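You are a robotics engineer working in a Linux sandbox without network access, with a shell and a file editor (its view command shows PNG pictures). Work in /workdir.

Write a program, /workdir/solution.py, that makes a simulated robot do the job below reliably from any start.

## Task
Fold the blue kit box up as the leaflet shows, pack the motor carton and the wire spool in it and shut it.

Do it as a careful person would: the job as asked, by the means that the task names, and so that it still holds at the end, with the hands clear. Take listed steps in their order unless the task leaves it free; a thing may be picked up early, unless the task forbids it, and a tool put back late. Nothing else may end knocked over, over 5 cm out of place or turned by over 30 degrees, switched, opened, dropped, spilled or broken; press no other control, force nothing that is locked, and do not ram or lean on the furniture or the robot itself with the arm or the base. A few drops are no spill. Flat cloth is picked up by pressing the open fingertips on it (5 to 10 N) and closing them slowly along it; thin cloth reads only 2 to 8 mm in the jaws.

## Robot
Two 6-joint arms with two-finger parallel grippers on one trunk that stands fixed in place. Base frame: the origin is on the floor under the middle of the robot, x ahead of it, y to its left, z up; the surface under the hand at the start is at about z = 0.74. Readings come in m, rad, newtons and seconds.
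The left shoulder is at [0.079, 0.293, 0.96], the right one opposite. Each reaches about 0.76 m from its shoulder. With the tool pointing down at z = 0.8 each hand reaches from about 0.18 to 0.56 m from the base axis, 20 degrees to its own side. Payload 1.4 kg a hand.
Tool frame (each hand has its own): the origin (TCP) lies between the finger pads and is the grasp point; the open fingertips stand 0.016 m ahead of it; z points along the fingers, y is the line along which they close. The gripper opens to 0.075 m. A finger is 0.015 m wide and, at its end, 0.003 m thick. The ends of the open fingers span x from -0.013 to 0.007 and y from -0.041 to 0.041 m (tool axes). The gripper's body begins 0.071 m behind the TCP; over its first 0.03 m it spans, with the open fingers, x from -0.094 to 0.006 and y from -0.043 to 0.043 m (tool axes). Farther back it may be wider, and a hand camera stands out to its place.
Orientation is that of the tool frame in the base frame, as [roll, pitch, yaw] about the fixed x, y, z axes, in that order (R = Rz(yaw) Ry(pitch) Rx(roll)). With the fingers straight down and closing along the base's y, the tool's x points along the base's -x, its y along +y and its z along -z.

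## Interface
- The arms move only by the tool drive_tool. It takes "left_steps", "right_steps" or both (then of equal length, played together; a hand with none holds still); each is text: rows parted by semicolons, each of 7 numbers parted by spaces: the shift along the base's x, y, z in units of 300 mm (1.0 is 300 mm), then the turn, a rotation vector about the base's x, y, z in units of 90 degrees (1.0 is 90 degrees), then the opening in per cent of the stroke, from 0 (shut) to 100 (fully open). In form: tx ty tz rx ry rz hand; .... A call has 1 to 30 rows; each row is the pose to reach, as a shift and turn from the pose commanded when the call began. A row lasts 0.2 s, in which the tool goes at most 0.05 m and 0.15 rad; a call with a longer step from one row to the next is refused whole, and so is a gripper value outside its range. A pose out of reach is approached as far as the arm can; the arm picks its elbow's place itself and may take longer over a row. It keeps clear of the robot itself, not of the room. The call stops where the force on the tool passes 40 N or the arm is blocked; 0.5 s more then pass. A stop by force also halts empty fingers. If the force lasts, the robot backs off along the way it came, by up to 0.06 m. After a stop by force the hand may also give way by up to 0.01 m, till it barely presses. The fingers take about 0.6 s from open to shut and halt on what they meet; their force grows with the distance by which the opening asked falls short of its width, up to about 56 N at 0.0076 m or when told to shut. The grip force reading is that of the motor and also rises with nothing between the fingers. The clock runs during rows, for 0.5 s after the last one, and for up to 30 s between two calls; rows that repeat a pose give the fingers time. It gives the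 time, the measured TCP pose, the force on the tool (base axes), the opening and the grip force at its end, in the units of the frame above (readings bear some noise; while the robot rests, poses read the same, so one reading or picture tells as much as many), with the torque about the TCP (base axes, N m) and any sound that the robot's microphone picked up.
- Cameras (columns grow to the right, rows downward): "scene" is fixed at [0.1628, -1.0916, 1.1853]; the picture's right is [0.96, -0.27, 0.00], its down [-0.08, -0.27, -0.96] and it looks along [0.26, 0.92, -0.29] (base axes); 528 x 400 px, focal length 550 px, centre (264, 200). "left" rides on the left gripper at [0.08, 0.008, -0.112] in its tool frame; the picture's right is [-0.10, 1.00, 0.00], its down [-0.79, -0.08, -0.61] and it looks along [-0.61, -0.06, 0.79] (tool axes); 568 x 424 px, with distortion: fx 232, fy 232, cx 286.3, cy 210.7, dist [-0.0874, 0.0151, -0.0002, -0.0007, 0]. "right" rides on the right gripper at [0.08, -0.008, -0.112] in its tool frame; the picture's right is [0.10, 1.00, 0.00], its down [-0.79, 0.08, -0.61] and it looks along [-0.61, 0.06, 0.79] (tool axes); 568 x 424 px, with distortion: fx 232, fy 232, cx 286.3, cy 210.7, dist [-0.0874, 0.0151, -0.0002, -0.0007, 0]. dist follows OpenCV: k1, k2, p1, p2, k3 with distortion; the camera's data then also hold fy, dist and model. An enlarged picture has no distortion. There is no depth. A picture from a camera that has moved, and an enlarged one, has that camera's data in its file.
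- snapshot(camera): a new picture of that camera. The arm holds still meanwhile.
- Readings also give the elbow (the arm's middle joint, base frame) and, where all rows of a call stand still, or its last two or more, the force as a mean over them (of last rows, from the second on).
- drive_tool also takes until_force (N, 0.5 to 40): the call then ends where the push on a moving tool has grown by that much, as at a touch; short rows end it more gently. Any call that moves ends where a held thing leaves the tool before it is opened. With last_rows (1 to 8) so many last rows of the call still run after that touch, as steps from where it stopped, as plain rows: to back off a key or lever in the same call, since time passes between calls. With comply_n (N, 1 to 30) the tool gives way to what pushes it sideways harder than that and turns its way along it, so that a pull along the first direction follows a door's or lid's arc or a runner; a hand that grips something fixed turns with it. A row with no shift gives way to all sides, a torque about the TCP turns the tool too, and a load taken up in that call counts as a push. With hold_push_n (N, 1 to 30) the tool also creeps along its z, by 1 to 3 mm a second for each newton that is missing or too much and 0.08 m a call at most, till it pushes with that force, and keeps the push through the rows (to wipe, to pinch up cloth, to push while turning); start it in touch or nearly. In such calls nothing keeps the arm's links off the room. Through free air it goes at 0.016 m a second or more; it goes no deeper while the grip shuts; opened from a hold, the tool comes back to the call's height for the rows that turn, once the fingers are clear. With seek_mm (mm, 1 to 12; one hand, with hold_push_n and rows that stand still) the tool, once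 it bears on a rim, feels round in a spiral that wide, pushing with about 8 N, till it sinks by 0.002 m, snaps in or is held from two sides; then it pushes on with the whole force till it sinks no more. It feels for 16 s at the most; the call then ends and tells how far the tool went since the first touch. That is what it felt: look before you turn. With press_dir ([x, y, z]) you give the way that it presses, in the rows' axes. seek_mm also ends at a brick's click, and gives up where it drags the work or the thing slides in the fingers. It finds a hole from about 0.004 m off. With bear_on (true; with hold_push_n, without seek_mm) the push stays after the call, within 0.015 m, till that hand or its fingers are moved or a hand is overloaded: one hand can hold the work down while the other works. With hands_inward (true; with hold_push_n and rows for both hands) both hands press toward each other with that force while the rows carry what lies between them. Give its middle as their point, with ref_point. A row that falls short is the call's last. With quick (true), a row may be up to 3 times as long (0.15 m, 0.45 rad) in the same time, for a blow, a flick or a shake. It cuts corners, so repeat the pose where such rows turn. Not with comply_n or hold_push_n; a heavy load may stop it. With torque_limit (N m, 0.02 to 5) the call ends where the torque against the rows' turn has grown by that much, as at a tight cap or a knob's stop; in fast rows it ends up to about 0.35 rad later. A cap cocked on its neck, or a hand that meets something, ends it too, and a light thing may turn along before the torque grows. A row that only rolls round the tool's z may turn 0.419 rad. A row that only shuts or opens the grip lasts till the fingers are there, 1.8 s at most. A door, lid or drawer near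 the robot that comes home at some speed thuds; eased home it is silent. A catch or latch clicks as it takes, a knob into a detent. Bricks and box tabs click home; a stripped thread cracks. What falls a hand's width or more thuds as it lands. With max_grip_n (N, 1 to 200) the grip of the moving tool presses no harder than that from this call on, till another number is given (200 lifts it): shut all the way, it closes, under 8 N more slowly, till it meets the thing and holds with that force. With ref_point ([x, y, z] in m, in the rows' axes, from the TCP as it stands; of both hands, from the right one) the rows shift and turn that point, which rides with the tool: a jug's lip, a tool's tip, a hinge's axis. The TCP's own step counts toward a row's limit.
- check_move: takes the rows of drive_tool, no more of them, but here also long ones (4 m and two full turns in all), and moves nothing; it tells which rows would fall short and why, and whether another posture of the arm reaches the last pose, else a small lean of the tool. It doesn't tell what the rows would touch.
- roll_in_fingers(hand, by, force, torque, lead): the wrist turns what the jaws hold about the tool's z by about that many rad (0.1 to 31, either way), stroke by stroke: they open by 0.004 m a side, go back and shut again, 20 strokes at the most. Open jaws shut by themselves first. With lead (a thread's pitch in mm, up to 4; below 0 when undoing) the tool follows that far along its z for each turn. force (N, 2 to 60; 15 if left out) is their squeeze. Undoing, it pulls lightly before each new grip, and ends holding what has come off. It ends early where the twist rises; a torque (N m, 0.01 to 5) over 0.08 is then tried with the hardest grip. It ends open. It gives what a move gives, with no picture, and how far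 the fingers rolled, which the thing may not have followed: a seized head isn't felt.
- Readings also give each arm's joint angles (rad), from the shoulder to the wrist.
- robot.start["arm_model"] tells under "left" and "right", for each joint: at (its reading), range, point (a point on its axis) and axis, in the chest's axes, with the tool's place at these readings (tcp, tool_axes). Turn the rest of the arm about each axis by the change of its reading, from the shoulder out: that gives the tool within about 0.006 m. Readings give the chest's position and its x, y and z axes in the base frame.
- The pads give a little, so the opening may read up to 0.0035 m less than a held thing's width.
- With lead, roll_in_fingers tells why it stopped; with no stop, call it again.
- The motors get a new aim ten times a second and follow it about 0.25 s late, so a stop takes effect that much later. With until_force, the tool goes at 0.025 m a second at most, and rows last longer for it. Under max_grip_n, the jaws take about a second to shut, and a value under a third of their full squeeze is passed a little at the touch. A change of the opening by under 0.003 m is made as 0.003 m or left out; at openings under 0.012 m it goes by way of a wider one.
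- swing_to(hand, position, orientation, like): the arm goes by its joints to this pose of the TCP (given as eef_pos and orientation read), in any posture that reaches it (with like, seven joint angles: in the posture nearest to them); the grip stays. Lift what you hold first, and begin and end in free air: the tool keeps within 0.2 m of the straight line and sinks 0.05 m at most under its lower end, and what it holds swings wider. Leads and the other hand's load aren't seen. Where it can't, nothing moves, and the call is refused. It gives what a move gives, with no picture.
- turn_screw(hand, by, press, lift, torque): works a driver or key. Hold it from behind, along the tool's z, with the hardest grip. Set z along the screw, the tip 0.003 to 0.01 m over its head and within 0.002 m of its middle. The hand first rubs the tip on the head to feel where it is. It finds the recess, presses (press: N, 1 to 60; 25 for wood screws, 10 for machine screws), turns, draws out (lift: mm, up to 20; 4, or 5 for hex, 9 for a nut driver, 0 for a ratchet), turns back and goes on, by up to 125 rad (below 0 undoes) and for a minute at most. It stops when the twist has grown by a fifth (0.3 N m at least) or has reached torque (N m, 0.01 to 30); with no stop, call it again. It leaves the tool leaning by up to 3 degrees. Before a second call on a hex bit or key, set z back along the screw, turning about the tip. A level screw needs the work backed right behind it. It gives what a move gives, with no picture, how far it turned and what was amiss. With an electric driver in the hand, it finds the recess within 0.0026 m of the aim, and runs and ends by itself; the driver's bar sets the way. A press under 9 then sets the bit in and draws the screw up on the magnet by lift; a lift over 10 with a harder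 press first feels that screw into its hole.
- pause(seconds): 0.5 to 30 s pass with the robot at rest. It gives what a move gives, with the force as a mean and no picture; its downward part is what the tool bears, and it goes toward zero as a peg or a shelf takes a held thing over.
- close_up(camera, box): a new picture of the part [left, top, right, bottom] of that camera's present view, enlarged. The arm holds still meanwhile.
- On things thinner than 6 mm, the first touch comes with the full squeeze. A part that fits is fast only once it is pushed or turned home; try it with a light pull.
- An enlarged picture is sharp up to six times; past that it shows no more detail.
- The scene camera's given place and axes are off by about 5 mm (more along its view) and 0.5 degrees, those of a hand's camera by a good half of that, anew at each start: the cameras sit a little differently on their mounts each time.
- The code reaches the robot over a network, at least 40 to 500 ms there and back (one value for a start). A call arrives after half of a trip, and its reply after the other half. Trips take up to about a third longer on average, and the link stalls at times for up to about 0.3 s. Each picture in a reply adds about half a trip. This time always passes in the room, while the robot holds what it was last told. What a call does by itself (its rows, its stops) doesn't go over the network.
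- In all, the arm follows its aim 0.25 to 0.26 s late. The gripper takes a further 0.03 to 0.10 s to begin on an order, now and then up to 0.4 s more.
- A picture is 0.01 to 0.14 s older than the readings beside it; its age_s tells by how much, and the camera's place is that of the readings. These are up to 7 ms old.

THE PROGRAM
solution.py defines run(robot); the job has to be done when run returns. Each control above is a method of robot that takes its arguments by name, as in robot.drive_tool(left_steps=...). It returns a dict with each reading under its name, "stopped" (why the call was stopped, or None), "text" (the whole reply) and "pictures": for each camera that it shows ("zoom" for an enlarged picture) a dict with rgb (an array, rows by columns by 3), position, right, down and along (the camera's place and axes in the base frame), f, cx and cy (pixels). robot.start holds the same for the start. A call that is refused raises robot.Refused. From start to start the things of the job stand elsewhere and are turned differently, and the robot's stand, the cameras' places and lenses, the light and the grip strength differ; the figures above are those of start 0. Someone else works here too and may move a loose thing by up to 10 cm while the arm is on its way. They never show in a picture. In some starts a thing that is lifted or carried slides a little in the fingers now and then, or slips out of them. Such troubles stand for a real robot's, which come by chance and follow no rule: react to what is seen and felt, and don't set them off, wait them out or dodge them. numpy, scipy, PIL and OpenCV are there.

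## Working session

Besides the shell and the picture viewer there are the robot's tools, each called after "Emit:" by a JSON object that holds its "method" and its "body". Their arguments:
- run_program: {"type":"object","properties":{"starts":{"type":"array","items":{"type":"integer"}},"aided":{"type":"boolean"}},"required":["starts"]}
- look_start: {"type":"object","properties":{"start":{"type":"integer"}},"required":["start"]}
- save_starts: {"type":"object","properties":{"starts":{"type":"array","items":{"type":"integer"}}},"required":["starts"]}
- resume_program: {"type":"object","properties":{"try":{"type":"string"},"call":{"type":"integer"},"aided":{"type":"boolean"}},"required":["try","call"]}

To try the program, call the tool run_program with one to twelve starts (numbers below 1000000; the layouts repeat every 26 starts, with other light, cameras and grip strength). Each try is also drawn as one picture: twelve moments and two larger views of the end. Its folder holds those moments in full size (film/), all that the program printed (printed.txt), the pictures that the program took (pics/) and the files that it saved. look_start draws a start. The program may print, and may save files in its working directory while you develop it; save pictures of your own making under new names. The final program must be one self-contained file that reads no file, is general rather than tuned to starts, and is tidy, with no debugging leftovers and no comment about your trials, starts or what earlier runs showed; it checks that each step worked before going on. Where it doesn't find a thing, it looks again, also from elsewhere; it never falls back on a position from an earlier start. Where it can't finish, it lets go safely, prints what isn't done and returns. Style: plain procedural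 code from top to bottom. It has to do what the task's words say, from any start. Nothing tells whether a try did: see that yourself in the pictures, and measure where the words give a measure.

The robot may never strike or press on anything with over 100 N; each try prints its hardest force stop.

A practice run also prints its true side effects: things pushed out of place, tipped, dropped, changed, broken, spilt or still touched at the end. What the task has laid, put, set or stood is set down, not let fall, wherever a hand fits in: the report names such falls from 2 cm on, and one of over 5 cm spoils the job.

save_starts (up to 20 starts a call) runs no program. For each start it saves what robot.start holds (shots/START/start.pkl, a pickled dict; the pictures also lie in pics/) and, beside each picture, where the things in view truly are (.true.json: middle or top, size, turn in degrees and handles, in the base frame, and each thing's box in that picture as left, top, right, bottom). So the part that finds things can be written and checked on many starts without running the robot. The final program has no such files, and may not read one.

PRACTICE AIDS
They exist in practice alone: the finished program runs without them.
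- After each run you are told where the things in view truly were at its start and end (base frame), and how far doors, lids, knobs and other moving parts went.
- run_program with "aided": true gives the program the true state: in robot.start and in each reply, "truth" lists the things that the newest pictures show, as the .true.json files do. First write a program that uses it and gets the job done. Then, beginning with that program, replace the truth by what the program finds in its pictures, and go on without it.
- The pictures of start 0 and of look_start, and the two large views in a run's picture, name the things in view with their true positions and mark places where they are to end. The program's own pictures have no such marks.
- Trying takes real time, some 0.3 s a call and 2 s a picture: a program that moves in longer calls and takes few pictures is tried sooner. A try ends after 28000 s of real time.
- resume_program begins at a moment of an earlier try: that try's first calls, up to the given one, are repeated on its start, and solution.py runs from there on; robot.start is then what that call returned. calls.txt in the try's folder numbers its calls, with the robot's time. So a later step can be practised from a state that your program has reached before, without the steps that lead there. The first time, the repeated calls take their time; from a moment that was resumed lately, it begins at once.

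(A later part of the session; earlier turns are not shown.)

```bash
cd /workdir; wc -l src/*.py; cat src/a_head.py src/b_arm.py
```

```text
  203 src/a_head.py
  276 src/b_arm.py
  290 src/c_see.py
  257 src/d_moves.py
  534 src/e_steps.py
 1560 total
"""Fold the blue kit box, pack the motor carton and the wire spool in it, and shut it.

Lengths are in millimetres and angles in degrees; joint angles are in radians.
Box axes: u points from the front wall to the lid, v to the left of that, z up from the table.
A pose is (fingertip position, tool axes, jaw gap), in box axes unless it is said to be in base axes.
Folded card springs back to about six tenths of its fold, so most creases are folded too far first.
"""
from contextlib import suppress
from types import SimpleNamespace

import cv2
import numpy as np
from scipy.spatial.transform import Rotation

LEFT, RIGHT = 1, -1
HAND = {LEFT: "left", RIGHT: "right"}
U, V, Z = np.eye(3)
TABLE = 740.0
CARD = 3.0
TIP = 16.0 * Z
STROKE = 75.0
JOINTS = [0, 1, 3, 4, 5, 6]

ITEMS = {
    "carton": SimpleNamespace(hand=LEFT, width=45, seen_at=28, ring=66, contrast=0.04, likeness=0.6, aside=(450, 400)),
    "spool": SimpleNamespace(hand=RIGHT, width=48, seen_at=13, ring=48, contrast=0.02, likeness=0.7, aside=(450, -370)),
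}

S = SimpleNamespace()  # all that is known about the robot and the work


class Unfinished(Exception):
    """The job cannot go on."""


# ---------------------------------------------------------------- geometry

def sin(degrees):
    return np.sin(np.radians(degrees))


def cos(degrees):
    return np.cos(np.radians(degrees))


def length(vector):
    return np.linalg.norm(vector, axis=-1)


def wrap(degrees):
    return (degrees + 180) % 360 - 180


def from_rotvec(vector):
    return cv2.Rodrigues(np.array(vector, float))[0]


def to_rotvec(matrix):
    return Rotation.from_matrix(matrix).as_rotvec()


def turn(axis, degrees):
    return from_rotvec(axis * np.radians(degrees))


def tool_axes(along, wedge):
    """The fingers point along the first vector; their wide side, opposite the camera, faces the second."""
    z = along / length(along)
    x = z * (wedge @ z) - wedge
    x /= length(x)
    return np.column_stack([x, np.cross(z, x), z])


def upright(wedge, lean=0, towards=0):
    """Fingers down, wide side to the heading `wedge`, then tipped by `lean` to point to the heading `towards`."""
    return turn(turn(Z, towards) @ V, -lean) @ tool_axes(-Z, turn(Z, wedge) @ U)


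def shifted(pose, shift=(0, 0, 0), gap=None):
    return np.add(pose[0], shift), pose[1], pose[2] if gap is None else gap


def backed(pose, distance):
    return shifted(pose, -distance * pose[1][:, 2])


def swung(pose, rotation, pivot=(0, 0, 0)):
    return pivot + rotation @ np.subtract(pose[0], pivot), rotation @ pose[1], pose[2]


def box_frame(place=None):
    x, y, heading = S.state[-3:] if place is None else place
    return turn(Z, heading), np.array([x, y, TABLE])


def to_base(pose, place=None):
    rotation, origin = box_frame(place)
    return origin + rotation @ pose[0], rotation @ pose[1], pose[2]


def to_box(pose):
    rotation, origin = box_frame()
    return rotation.T @ (pose[0] - origin), rotation.T @ pose[1], pose[2]


# ---------------------------------------------------------------- the blank

def make_panels():
    """Every panel with its parent, a point on its crease, the direction away from that, and its flat outline."""
    def mirrored(points):
        return [(u, -v) for u, v in points[::-1]]

    middle = {
        "base": (None, 0, 1, [(76.5, 86.5), (-76.5, 86.5)]),
        "front": ("base", -76.5, -1, [(-76.5, 88), (-120, 88)]),
        "top": ("front", -120, -1, [(-120, 84), (-126.3, 84)]),
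        "inner": ("top", -126.3, -1, [(-126.3, 83.7), (-168, 81)]),
        "back": ("base", 76.5, 1, [(120, 86.5), (76.5, 86.5)]),
        "lid": ("back", 120, 1, [(263, 83), (120, 83)]),
        "flap": ("lid", 263, 1, [(297.5, 65.5), (263, 77.2)]),
    }
    outlines = {
        "side": [(73.5, 86.5), (73.5, 129.9), (-73.5, 129.9), (-73.5, 86.5)],
        "front ear": [(-73.5, 90.1), (-73.5, 127.9), (-110, 127.9), (-129.6, 117.8), (-129.6, 90.1)],
        "back ear": [(123.7, 90.1), (123.7, 117.8), (104, 127.9), (73.5, 127.9), (73.5, 90.1)],
        "wing": [(255.5, 83), (242.6, 117), (164.5, 117), (152, 111), (141, 104), (133, 97.5), (128, 90.5), (126, 83)],
    }
    rows = [(name, parent, u * U, way * U, half + mirrored(half)) for name, (parent, u, way, half) in middle.items()]
    for side, word in HAND.items():
        creases = {"side": ("base", 86.5 * side * V, side * V), "front ear": (word + " side", -73.5 * U, -U),
                   "back ear": (word + " side", 73.5 * U, U), "wing": ("lid", 83 * side * V, side * V)}
        for name, points in outlines.items():
            rows.append((f"{word} {name}", *creases[name], points if side == LEFT else mirrored(points)))
    panels = {}
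    for name, parent, point, away, outline in rows:
        outline = np.array(outline, float)
        edges = np.roll(outline, -1, 0) - outline
        normals = np.c_[edges[:, 1], -edges[:, 0]] / length(edges)[:, None]
        panels[name] = SimpleNamespace(
            parent=parent, point=point, away=away, axis=np.cross(away, Z), outline=outline, normals=normals,
            offsets=(normals * outline).sum(1), chain=[name] + panels[parent].chain if parent else [])
    return panels


PANELS = make_panels()
SLOTS = [np.array([(-72.8, b), (-67.8, b), (-67.8, a), (-72.8, a)]) for a, b in ((29.3, 66.2), (-66.2, -29.3))]


def make_rim_samples():
    """Points along the rims of both faces of every panel: panel number, face, u, v and the rim's direction."""
    samples = []
    for number, (name, panel) in enumerate(PANELS.items()):
        for loop in [panel.outline] + (SLOTS if name == "base" else []):
            for a, b in zip(loop, np.roll(loop, -1, 0)):
                span = length(b - a)
                count = max(1, int((span - 2) / (4 if span > 50 else 2.4)))
                for i in range(count):
                    u, v = a + (b - a) / span * (1 + (span - 2) * (i + 0.5) / count)
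                    on_tab = u < -167.5 and 27 < abs(v) < 68
                    samples += [] if on_tab else [[number, face, u, v, *(b - a) / span] for face in (1, -1)]
    return np.array(samples)


def make_face_samples():
    """Points spread over the panels: panel number, u and v."""
    grid = np.mgrid[-165:300:14, -126:127:12].reshape(2, -1).T
    return np.vstack([np.insert(grid[(grid @ panel.normals.T < panel.offsets - 1).all(1)], 0, number, 1)
                      for number, panel in enumerate(PANELS.values())])


RIM_SAMPLES = make_rim_samples()
FACE_SAMPLES = make_face_samples()


def fold(angles):
    """The rotation and shift that take every panel from the flat blank to its place in box axes."""
    places = {"base": (np.eye(3), CARD / 2 * Z)}
    for name, panel in list(PANELS.items())[1:]:
        rotation, shift = places[panel.parent]
        bend = turn(panel.axis, angles[name])
        places[name] = rotation @ bend, shift + rotation @ (panel.point - bend @ panel.point)
    return places


def folded_points(angles, numbers, flat):
    """Flat points of the numbered panels in box axes, with the rotations of their panels."""
    rotations, shifts = (np.array(part)[numbers] for part in zip(*fold(angles).values()))
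    return np.einsum("nij,nj->ni", rotations, flat) + shifts, rotations


def on_panel(name, angle, along, radius, toward, slant, gap=0, flip=False, others=None):
    """The pose that pinches a panel, folded by `angle`, at `radius` from its crease and `along` that crease.

    At slant 0 the fingers come over the free edge; at slant 90 they lie along the crease and point `toward`.
    """
    panel = PANELS[name]
    rotation, shift = fold({**S.angles, **(others or {}), name: angle})[name]
    point = panel.point + radius * panel.away + along * np.abs(toward)
    fingers = toward * sin(slant) - panel.away * cos(slant)
    wedge = toward * cos(slant) + panel.away * sin(slant)
    return rotation @ point + shift, rotation @ tool_axes(fingers, -wedge if flip else wedge), gap


# ---------------------------------------------------------------- the arms

# Errors of one arm: joint zeros (6), camera shift and turn (6), base shift and turn (6), sag of four joints (4).
ERROR_MEAN = np.r_[np.zeros(15), np.radians([0, -0.8, 0]), 0.001, 0.0005, 0.010, 0.014]
ERROR_SPREAD = np.r_[np.radians([0.8, 0.8, 1.0, 1.7, 1.7, 2.6]), 2.3, 2.3, 2.6, np.radians([0.3, 0.25, 0.2]),
                     7, 3, 2, np.radians([0.35, 0.4, 0.2]), 0.0004, 0.002, 0.004, 0.005]
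ERRORS = {LEFT: slice(0, 22), RIGHT: slice(22, 44)}
BACKLASH = 0.0017
LEAST_ELBOW = 0.6  # a straighter arm moves in jerks
GIVE = np.array([0.0125, 0.0135, 0.013, 0.11, 0.114, 0.1]) / 1000  # radians for each newton millimetre


def reading(hand, name):
    return np.array(S.reply[f"{HAND[hand]}_{name}"])


def joints(hand):
    return reading(hand, "joint angles")[JOINTS]


def jaw_gap(hand):
    return 1000 * float(reading(hand, "finger_gap"))


def read_pose(hand):
    return 1000 * reading(hand, "eef_pos"), Rotation.from_euler("xyz", reading(hand, "orientation")).as_matrix()


def camera_frame(picture):
    axes = np.column_stack([picture["right"], picture["down"], picture["along"]])
    return Rotation.from_matrix(axes).as_matrix(), 1000 * np.array(picture["position"])


def begin(robot):
    """Set up the knowledge from the robot's first reply."""
    S.robot, S.reply, S.arm = robot, robot.start, {}
    chest, chest_axes = np.array(S.reply["chest position"]), np.array(S.reply["chest axes"]).T
    for hand, word in HAND.items():
        model = S.reply["arm_model"][word]
        position, axes = read_pose(hand)
        camera_axes, camera = camera_frame(S.reply["pictures"][word])
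        joint_axes = np.array(model["axis"])[JOINTS] @ chest_axes.T
        S.arm[hand] = SimpleNamespace(
            at=np.array(model["at"])[JOINTS], limits=np.array(model["range"])[JOINTS].T + [[0.025], [-0.025]],
            points=1000 * (np.array(model["point"])[JOINTS] @ chest_axes.T + chest),
            axes=joint_axes / length(joint_axes)[:, None], tcp=position, tool=axes,
            camera=axes.T @ (camera - position), camera_axes=axes.T @ camera_axes,
            command=(position, axes, STROKE), bias=np.zeros(3), push=np.zeros(3), play=0.0, adrift=False)
        S.arm[hand].limits[0, 2] = LEAST_ELBOW
    S.state = np.r_[ERROR_MEAN, ERROR_MEAN, 420, 0, 0]
    S.covariance = np.diag(np.r_[ERROR_SPREAD, ERROR_SPREAD, 0, 0, 0] ** 2)
    S.angles = {name: 0.0 for name in PANELS}
    S.locked, S.items, S.clicks = {"base"}, {}, 0


def forward(hand, q):
    """The TCP, the tool axes, and the points and axes of the joints for these joint angles."""
    arm = S.arm[hand]
    rotation, shift, points, axes = np.eye(3), np.zeros(3), [], []
    for point, axis, change in zip(arm.points, arm.axes, q - arm.at):
        points.append(rotation @ point + shift)
        axes.append(rotation @ axis)
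        rotation = rotation @ from_rotvec(axis * change)
        shift = points[-1] - rotation @ point
    return rotation @ arm.tcp + shift, rotation @ arm.tool, np.array(points), np.array(axes)


def inverse(hand, position, axes, q=None):
    """Joint angles for a TCP pose, and how far they stay from their limits; out of reach, the tool's turn gives way."""
    arm = S.arm[hand]
    if q is None:
        out = position - arm.points[0]
        heading = np.arctan2(out[1], out[0])
        roll = np.radians(wrap(np.degrees(np.arctan2(-axes[1, 0], -axes[0, 0]) - heading)))
        q = np.array([-heading * hand, 0.6, 1.5, 0.8, 1.57, np.clip(roll * hand, -1.8, 1.8)])
    for _ in range(40):
        now, now_axes, points, joint_axes = forward(hand, q)
        error = np.r_[position - now, 60 * to_rotvec(axes @ now_axes.T)]
        jacobian = np.vstack([np.cross(joint_axes, now - points).T, 60 * joint_axes.T])
        for _ in range(2):
            change = jacobian.T @ np.linalg.solve(jacobian @ jacobian.T + 10 * np.eye(6), error)
            jacobian[:, ((q <= arm.limits[0]) & (change < 0)) | ((q >= arm.limits[1]) & (change > 0))] = 0
        if np.abs(change).max() < 1e-4:
            break
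        q = np.clip(q + change * min(1, 0.4 / np.abs(change).max()), *arm.limits)
    return q, np.min([q - arm.limits[0], arm.limits[1] - q]) - length(error) / 60


def pose_error(hand, q, errors):
    """The shift and the turn that lead from the tool's read pose to its true one."""
    arm = S.arm[hand]
    position, axes, points, joint_axes = forward(hand, q)
    centres = np.array([points[1:3].mean(0), points[2:4].mean(0), points[4], points[5] + 40 * axes[:, 2]])
    weights = np.outer([0.0118, 0.0098, 0.0059, 0.0069], -Z)
    load = [joint_axes[j] @ np.cross(centres[j - 1:] - points[j], weights[j - 1:]).sum(0) for j in range(1, 5)]
    bent, bent_axes = forward(hand, q + errors[:6] + np.r_[arm.play, errors[18:] * load, 0])[:2]
    tilt = from_rotvec(errors[15:18])
    return tilt @ (bent - arm.points[0]) + arm.points[0] + errors[12:15] - position, tilt @ bent_axes @ axes.T


def fingertip(hand):
    """The true pose of a hand."""
    position, axes = read_pose(hand)
    shift, rotation = pose_error(hand, joints(hand), S.state[ERRORS[hand]])
    return to_box((position + shift + rotation @ axes @ TIP, rotation @ axes, jaw_gap(hand)))


def motor_pose(hand, pose, q=None):
    """The TCP pose to command so that the hand truly takes this pose, and the joint angles there."""
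    tip, axes, gap = to_base(pose)
    shift, rotation = np.zeros(3), np.eye(3)
    for _ in range(2):
        q = inverse(hand, tip - axes @ TIP - shift, rotation.T @ axes, q)[0]
        shift, rotation = pose_error(hand, q, S.state[ERRORS[hand]])
    return (tip - axes @ TIP - shift, rotation.T @ axes, gap), q


def pushing(hand, target, q):
    """The TCP pose to command so that the soft joints give the fingertip its wanted push at the target."""
    if not S.arm[hand].push.any():
        return target
    position, axes, points, joint_axes = forward(hand, q)
    torques = np.cross(joint_axes, position + axes @ TIP - points) @ S.arm[hand].push
    return (*forward(hand, q + GIVE * torques)[:2], target[2])


def between(start, end, step, angle):
    """Poses that lead from one to another in equal steps, of at most this length and turn."""
    rotvec = to_rotvec(end[1] @ start[1].T)
    count = int(max(length(end[0] - start[0]) / step, length(rotvec) / angle)) + 1
    return [(start[0] + (end[0] - start[0]) * t, from_rotvec(rotvec * t) @ start[1], start[2] + (end[2] - start[2]) * t)
            for t in np.arange(1, count + 1) / count]


def make_rows(hand, targets, step):
    """Short steps from the commanded pose through the targets, each of them within the arm's reach."""
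    q, rows = joints(hand), [S.arm[hand].command]
    for target in targets:
        for position, axes, gap in between(rows[-1], target, step, 0.135):
            q = inverse(hand, position, axes, q)[0]
            rows += between(rows[-1], (*forward(hand, q)[:2], gap), max(step + 2, 45), 0.145)
    return rows[1:]


def row_text(start, row):
    numbers = np.r_[(row[0] - start[0]) / 300, to_rotvec(row[1] @ start[1].T) / (np.pi / 2),
                    np.clip(100 * row[2] / STROKE, 0, 100)]
    return " ".join(f"{number:.5f}" for number in numbers)


def drive(targets, step=30, dwell=0, **options):
    """Run hands through TCP poses, given as {hand: [pose, ...]}; False if the motion was cut short."""
    rows = {hand: make_rows(hand, poses, step) for hand, poses in targets.items()}
    count = max(len(part) for part in rows.values()) + round(dwell / 0.2)
    for first in range(0, count, 30):
        before = {hand: (arm.command, joints(hand)[0]) for hand, arm in S.arm.items()}
        steps = {}
        for hand, part in rows.items():
            chunk = [part[min(i, len(part) - 1)] for i in range(first, min(first + 30, count))]
            steps[HAND[hand] + "_steps"] = ";".join(row_text(S.arm[hand].command, row) for row in chunk)
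            S.arm[hand].command = chunk[-1]
        S.reply = S.robot.drive_tool(**steps, **options)
        S.clicks += sum(line.count("click") for line in S.reply["text"].splitlines() if line.startswith("heard"))
        complete = True
        for hand, arm in S.arm.items():
            arm.play = np.clip(arm.play - joints(hand)[0] + before[hand][1], -BACKLASH, BACKLASH)
            short = f"{HAND[hand]} hand out of reach" in S.reply["text"]
            arm.adrift |= bool(S.reply["stopped"]) or short
            if S.reply["stopped"] or short and length(read_pose(hand)[0] - arm.command[0]) > 10:
                arm.command, complete = (*read_pose(hand), arm.command[2]), False
        if not complete:
            # A stop takes the push off both hands, so a hand that holds the work down has to press again.
            idle = {hand: [before[hand][0]] for hand in HAND if hand not in rows}
            for _ in range(3 if idle else 0):
                if S.reply["stopped"]:
                    drive({**idle, **{hand: [S.arm[hand].command] for hand in rows}})
            return False
    return True


def move_together(paths, **options):
    targets = {}
    for hand, poses in paths.items():
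        q, targets[hand] = joints(hand), []
        for pose in poses:
            target, q = motor_pose(hand, pose, q)
            targets[hand].append(shifted(pushing(hand, target, q), S.arm[hand].bias))
    return drive(targets, **options)


def move(hand, *poses, **options):
    return move_together({hand: poses}, **options)


def correct(hand, pose, axes=(1, 1, 1), gain=0.9, limit=20):
    """Lead the hand's commands by what it trails behind this pose; gives the error that was found."""
    arm = S.arm[hand]
    error = (pose[0] - fingertip(hand)[0]) * axes
    arm.bias = arm.bias + gain * box_frame()[0] @ error
    arm.bias *= limit / max(limit, length(arm.bias))
    return length(error)


def relax(hand):
    S.arm[hand].bias, S.arm[hand].push = np.zeros(3), np.zeros(3)


def push(hand, pose, force, **options):
    """Bear with a force, in newtons along the box's axes, on what the fingertips meet at a pose."""
    S.arm[hand].push = box_frame()[0] @ force
    return move(hand, pose, **{"step": 12, **options})


def settle(hand, pose, within=2.0, axes=(1, 1, 1), limit=20, **options):
    """Move to a pose and correct for the soft joints until the hand is there."""
    for _ in range(4):
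        move(hand, pose, **options)
        if length((pose[0] - fingertip(hand)[0]) * axes) < within:
            return True
        correct(hand, pose, axes, limit=limit)
    return False


def travel(hand, pose, **options):
    """Go through free air by the joints, so that the wrist turns the way it can."""
    arm = S.arm[hand]
    relax(hand)
    target, goal = motor_pose(hand, pose)
    start, height = joints(hand), read_pose(hand)[0][2]
    way = []
    for t in np.linspace(0, 1, int(np.abs(goal - start).max() / 0.35) + 2)[1:-1]:
        position, axes = forward(hand, start + (goal - start) * t)[:2]
        way.append((np.r_[position[:2], height + (target[0][2] - height) * t], axes, pose[2]))
    if not drive({hand: way + [target]}, step=40, **options):
        return False
    if arm.adrift:
        # After a stop the commanded pose is known only roughly; this sets it anew.
        position, axes, _ = arm.command
        with suppress(S.robot.Refused):
            S.reply = S.robot.swing_to(hand=HAND[hand], position=(position / 1000).tolist(),
                                       orientation=Rotation.from_matrix(axes).as_euler("xyz").tolist(),
                                       like=reading(hand, "joint angles").tolist())
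            arm.adrift = False
    return True


def set_jaws(hand, gap, dwell=0.6, **options):
    return drive({hand: [shifted(S.arm[hand].command, gap=gap)]}, dwell=dwell, **options)


def wait(hand, seconds):
    drive({hand: [S.arm[hand].command]}, dwell=seconds)


def park(hand):
    if length(read_pose(hand)[0] - [330, 300 * hand, 905]) > 25:
        travel(hand, to_box((np.array([330, 300 * hand, 890]), upright(0), 0)))


def press(hand, point, axes, force):
    """Come down on a point with the shut fingertips, and bear on it."""
    pose = (np.array(point, float), axes, 0)
    travel(hand, shifted(pose, 75 * Z))
    settle(hand, shifted(pose, 8 * Z), 3)
    push(hand, pose, -force * Z)


def rise(hand, height=85):
    """Take the load off a hand, then lift it straight up."""
    relax(hand)
    pose = shifted(fingertip(hand), gap=S.arm[hand].command[2])
    for _ in range(2):
        if move(hand, shifted(pose, 4 * Z), shifted(pose, max(10, height - pose[0][2]) * Z), step=20):
            return
```

```bash
cd /workdir; cat src/d_moves.py
```

```text
# ---------------------------------------------------------------- handling

SHOULDERS = {LEFT: np.array([60, 300]), RIGHT: np.array([60, -300])}
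WALL_GRIP = np.array([-73.4, 10, 15]), upright(-90), 0


def outward(hand, point):
    """The heading and the distance of a point, in base axes, from this hand's shoulder."""
    x, y = point[:2] - SHOULDERS[hand]
    return np.degrees(np.arctan2(y, x)), np.hypot(x, y)


def over_table(hand, point, height, wedge=None, gap=0, lean=0):
    """A pose over a point in base axes, leaning as far as the reach demands; `wedge` may be turned half round."""
    heading, distance = outward(hand, np.array(point))
    wedge = heading if wedge is None else heading + wrap(2 * (wedge - heading)) / 2
    axes = upright(wedge, max(lean, (distance - 410) * 0.17), heading)
    return to_box((np.array([*point[:2], TABLE + height]), axes, gap))


def viewpoint(aim, wedge, lean, towards, distance=280):
    """The pose from which the camera sees a point just clear of the fingers; all is given in base axes."""
    axes = upright(wedge, lean, towards)
    return to_box((aim + axes @ ([-80, 0, 128] - distance * np.array([-0.45, 0, 0.89])), axes, 0))


def is_seen(hand, *unknown, aim=(0, 0, 0), **options):
    """Look at the box from above, and from other places if that fails."""
    rotation, origin = box_frame()
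    for wedge, lean, distance in ((0, 20, 280), (-45, 25, 300), (30, 20, 340)):
        travel(hand, viewpoint(origin + rotation @ aim + 50 * hand * V, wedge * hand, lean, -60 * hand, distance))
        if look(hand, *unknown, **options):
            return True
    return False


def inspect(hand, *unknown, **options):
    """Find the box; a panel that shows from nowhere keeps the angle that it should have."""
    if not (is_seen(hand, *unknown, **options) or unknown and is_seen(hand, **options)):
        raise Unfinished("the box is not to be seen")


def hold_down(hand, point, axes=None, force=12):
    """Keep the box in place with one hand, and find it with the other; False if it has been moved meanwhile."""
    press(hand, point, box_frame()[0].T @ upright(0, 22, -72 * hand) if axes is None else axes, force)
    inspect(-hand)
    return length(fingertip(hand)[0] - point) < 18


def withdraw(hand):
    rise(hand)
    park(hand)


def holds_card(hand):
    return 1 < jaw_gap(hand) < 6


def scoop(hand, name, along, toward, width):
    """Slide the lower finger under a panel whose edge stands a little off the table, and pinch it."""
    def pinch(radius, gap):
        return on_panel(name, 32, along, radius, toward, 25, gap, others={"front": 0, "top": 0})

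    def low(radius, height):
        away = PANELS[name].away
        return shifted(pinch(0, 45), 23.7 * (Z * cos(32) - away * sin(32)) + radius * away + (height - 1.5) * Z)

    travel(hand, low(width + 35, 60))
    move(hand, low(width + 22, 20))
    move(hand, low(width + 16, 0), step=10)
    move(hand, low(width + 16, 5.5))
    settle(hand, low(17, 5), 3, (1, 1, 0), step=6)
    relax(hand)
    normal = Z * cos(32) - PANELS[name].away * sin(32)
    move(hand, *(shifted(pinch(14, gap), gap / 2 * normal) for gap in (34, 22, 10, 0)), dwell=0.6)
    return holds_card(hand)


def grasp(hand, pose, gap=40, distance=70, force=200):
    """Come along the fingers with open jaws, and shut them at a pose."""
    pose = shifted(pose, gap=gap)
    travel(hand, backed(pose, distance))
    settle(hand, pose, 3)
    set_jaws(hand, 0, 1, max_grip_n=force)


def let_go(hand, gap=24, distance=70):
    """Take the load off the fingers, open them and back away."""
    relax(hand)
    pose = shifted(fingertip(hand), gap=S.arm[hand].command[2])
    move(hand, pose)
    set_jaws(hand, gap, 0.4, max_grip_n=200)
    move(hand, backed(shifted(pose, gap=gap), distance))


def steps(first, last, step=7.5):
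    return np.linspace(first, last, int(abs(last - first) / step) + 2)[1:]


def overfold(hand, name, pose_at, first, last, rest, sink=0):
    """Swing a pinched panel too far, wait until its crease has set, and let it go where it should rest."""
    move(hand, *(shifted(pose_at(angle), -sink * Z) for angle in steps(first, last)), dwell=4)
    move(hand, *(pose_at(angle) for angle in steps(last, rest)))
    let_go(hand)
    S.angles[name] = rest


def carried(pose, place, share=1):
    """A pose that is fixed to the box, when that has gone a share of the way to a place in base axes."""
    return to_box(to_base(pose, S.state[-3:] + share * (np.array(place) - S.state[-3:])))


def pitched(pose, angle):
    """A pose that is fixed to the box, when that is tipped forward over its front edge."""
    return shifted(swung(pose, turn(V, -angle), -77 * U), -angle / 6 * Z)


def is_at(place, distance, angle):
    return length(S.state[-3:-1] - place[:2]) < distance and abs(S.state[-1] - place[2]) < angle


def note_slide(distance):
    S.state[-3:-1] += distance * box_frame()[0][:2, 0]


def drag_blank(place):
    """Drag the flat blank with a fingertip on each of its sides."""
    spots = {hand: (np.array([-55, 108 * hand, CARD]), np.eye(3), 0) for hand in HAND}
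    axes = {hand: over_table(hand, to_base(spots[hand])[0], 0, lean=10)[1] for hand in HAND}
    for hand in HAND:
        press(hand, spots[hand][0], axes[hand], 7)
    way = place - S.state[-3:]
    count = int(max(length(way[:2]) / 10, abs(way[2]) / 5)) + 1
    for share in np.minimum(1, np.arange(1, count + 3) / count):
        there = S.state[-3:] + way * [min(1, 1.5 * share), min(1, 1.5 * share), share]
        poses = {hand: [(carried(spots[hand], there)[0], axes[hand], 0)] for hand in HAND}
        for hand, arm in S.arm.items():
            ahead = poses[hand][0][0] - fingertip(hand)[0]
            arm.push = box_frame()[0] @ np.r_[4.5 * ahead[:2] / max(10, length(ahead[:2])), -7]
        move_together(poses, step=8)
    for hand in HAND:
        relax(hand)
    move_together({hand: [shifted(fingertip(hand), height * Z, 0) for height in (2, 70)] for hand in HAND})
    S.state[-3:] = place


def carry_by_side(place, pitch=0):
    """Take the box to a place by its raised right side, and tip it forward on the way."""
    def pose_at(angle, part):
        return pitched(on_panel("right side", angle, -10, 16, U, 12), part * pitch)

    angle = S.angles["right side"]
    grasp(RIGHT, pose_at(angle, 0))
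    if holds_card(RIGHT):
        relax(RIGHT)
        way = ((0.37, 0), (0.67, 0.1), (0.74, 0.3), (0.74, 0.5), (0.74, 0.7), (0.81, 0.85), (1, 1))
        poses = [carried(pose_at(angle + share * (95 - angle), part), place, share) for part, share in way]
        move(RIGHT, *poses)
        correct(RIGHT, poses[-1], (1, 1, 0))
        S.state[-3:] = place
        move(RIGHT, pose_at(95, 1), dwell=2)
        move(RIGHT, *(pose_at(95, part) for part in (0.55, 0.25, 0)))
    let_go(RIGHT, 40)


def holds_wall():
    return 7 < jaw_gap(RIGHT) < 13


def take_box(place):
    """Grip the locked front wall, slide the box to a place and hold it there; a hard grip would lever the tabs out."""
    grasp(RIGHT, WALL_GRIP, distance=85, force=20)
    if not holds_wall():
        return False
    relax(RIGHT)
    move(RIGHT, shifted(WALL_GRIP, 2 * Z))
    settle(RIGHT, shifted(carried(WALL_GRIP, place), 2 * Z), 4, (1, 1, 0), step=20)
    S.state[-3:] = place
    move(RIGHT, shifted(WALL_GRIP, -14 * Z))
    return holds_wall()


def station(hand, place, *unknown, distance=22, angle=8):
    """Find the box with this hand's camera, and bring it to a place if it is not there."""
    for _ in range(6):
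        inspect(hand, *unknown)
        if is_at(place, distance, angle):
            return
        for other in HAND:
            park(other)
        if "front" in S.locked:
            take_box(place)
            let_go(RIGHT, 40, 85)
        elif S.angles["right side"] > 40:
            carry_by_side(place)
        else:
            drag_blank(place)
        park(-hand)
    raise Unfinished("the box does not come within reach")


def locate(name):
    """Find an item, first where it was seen last and then all over its side of the table."""
    hand = ITEMS[name].hand
    spots = [(x, y * hand) for x, y in ((430, 260), (430, 130), (430, 390), (530, 230), (330, 260), (480, 0))]
    for spot in [S.items[name][:2]] + spots if name in S.items else spots:
        travel(hand, backed(over_table(hand, spot, 0, gap=STROKE), 150))
        place = find_item(hand, name, spot, 170)
        if place is not None:
            S.items[name] = place
            return
    raise Unfinished(f"the {name} is not to be seen")


def holds_item(name):
    return abs(jaw_gap(ITEMS[name].hand) - ITEMS[name].width) < 7


def pick(name):
    """Take an item from the table, after a last look from right above it."""
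    hand = ITEMS[name].hand
    locate(name)
    for _ in range(4):
        expected = S.items[name]
        wedge = expected[2] if name == "carton" else None
        travel(hand, backed(over_table(hand, expected, 5, wedge, STROKE), 125))
        place = find_item(hand, name, expected, 120)
        if place is None:
            locate(name)
            continue
        S.items[name] = place
        if length(place[:2] - expected[:2]) < 15:
            pose = over_table(hand, place, 5, place[2] if name == "carton" else None, STROKE)
            settle(hand, backed(pose, 40), 3)
            move(hand, pose, step=15)
            if fingertip(hand)[0][2] < 15:
                set_jaws(hand, 0, 1, max_grip_n=20)
                if holds_item(name):
                    return True
            let_go(hand, STROKE)
    return False


def put(name, *way):
    """Carry the held item along a way and set it down at the last pose; False if it slipped out."""
    hand = ITEMS[name].hand
    relax(hand)
    for pose in [shifted(fingertip(hand), 14 * Z, 0), *way[:-1]]:
        settle(hand, pose, 4, step=22)
        if not holds_item(name):
            break
    else:
        move(hand, way[-1], step=10)
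    held = holds_item(name)
    S.items[name] = to_base(fingertip(hand))[0]
    let_go(hand, min(STROKE, ITEMS[name].width + 20), 90)
    return held
```

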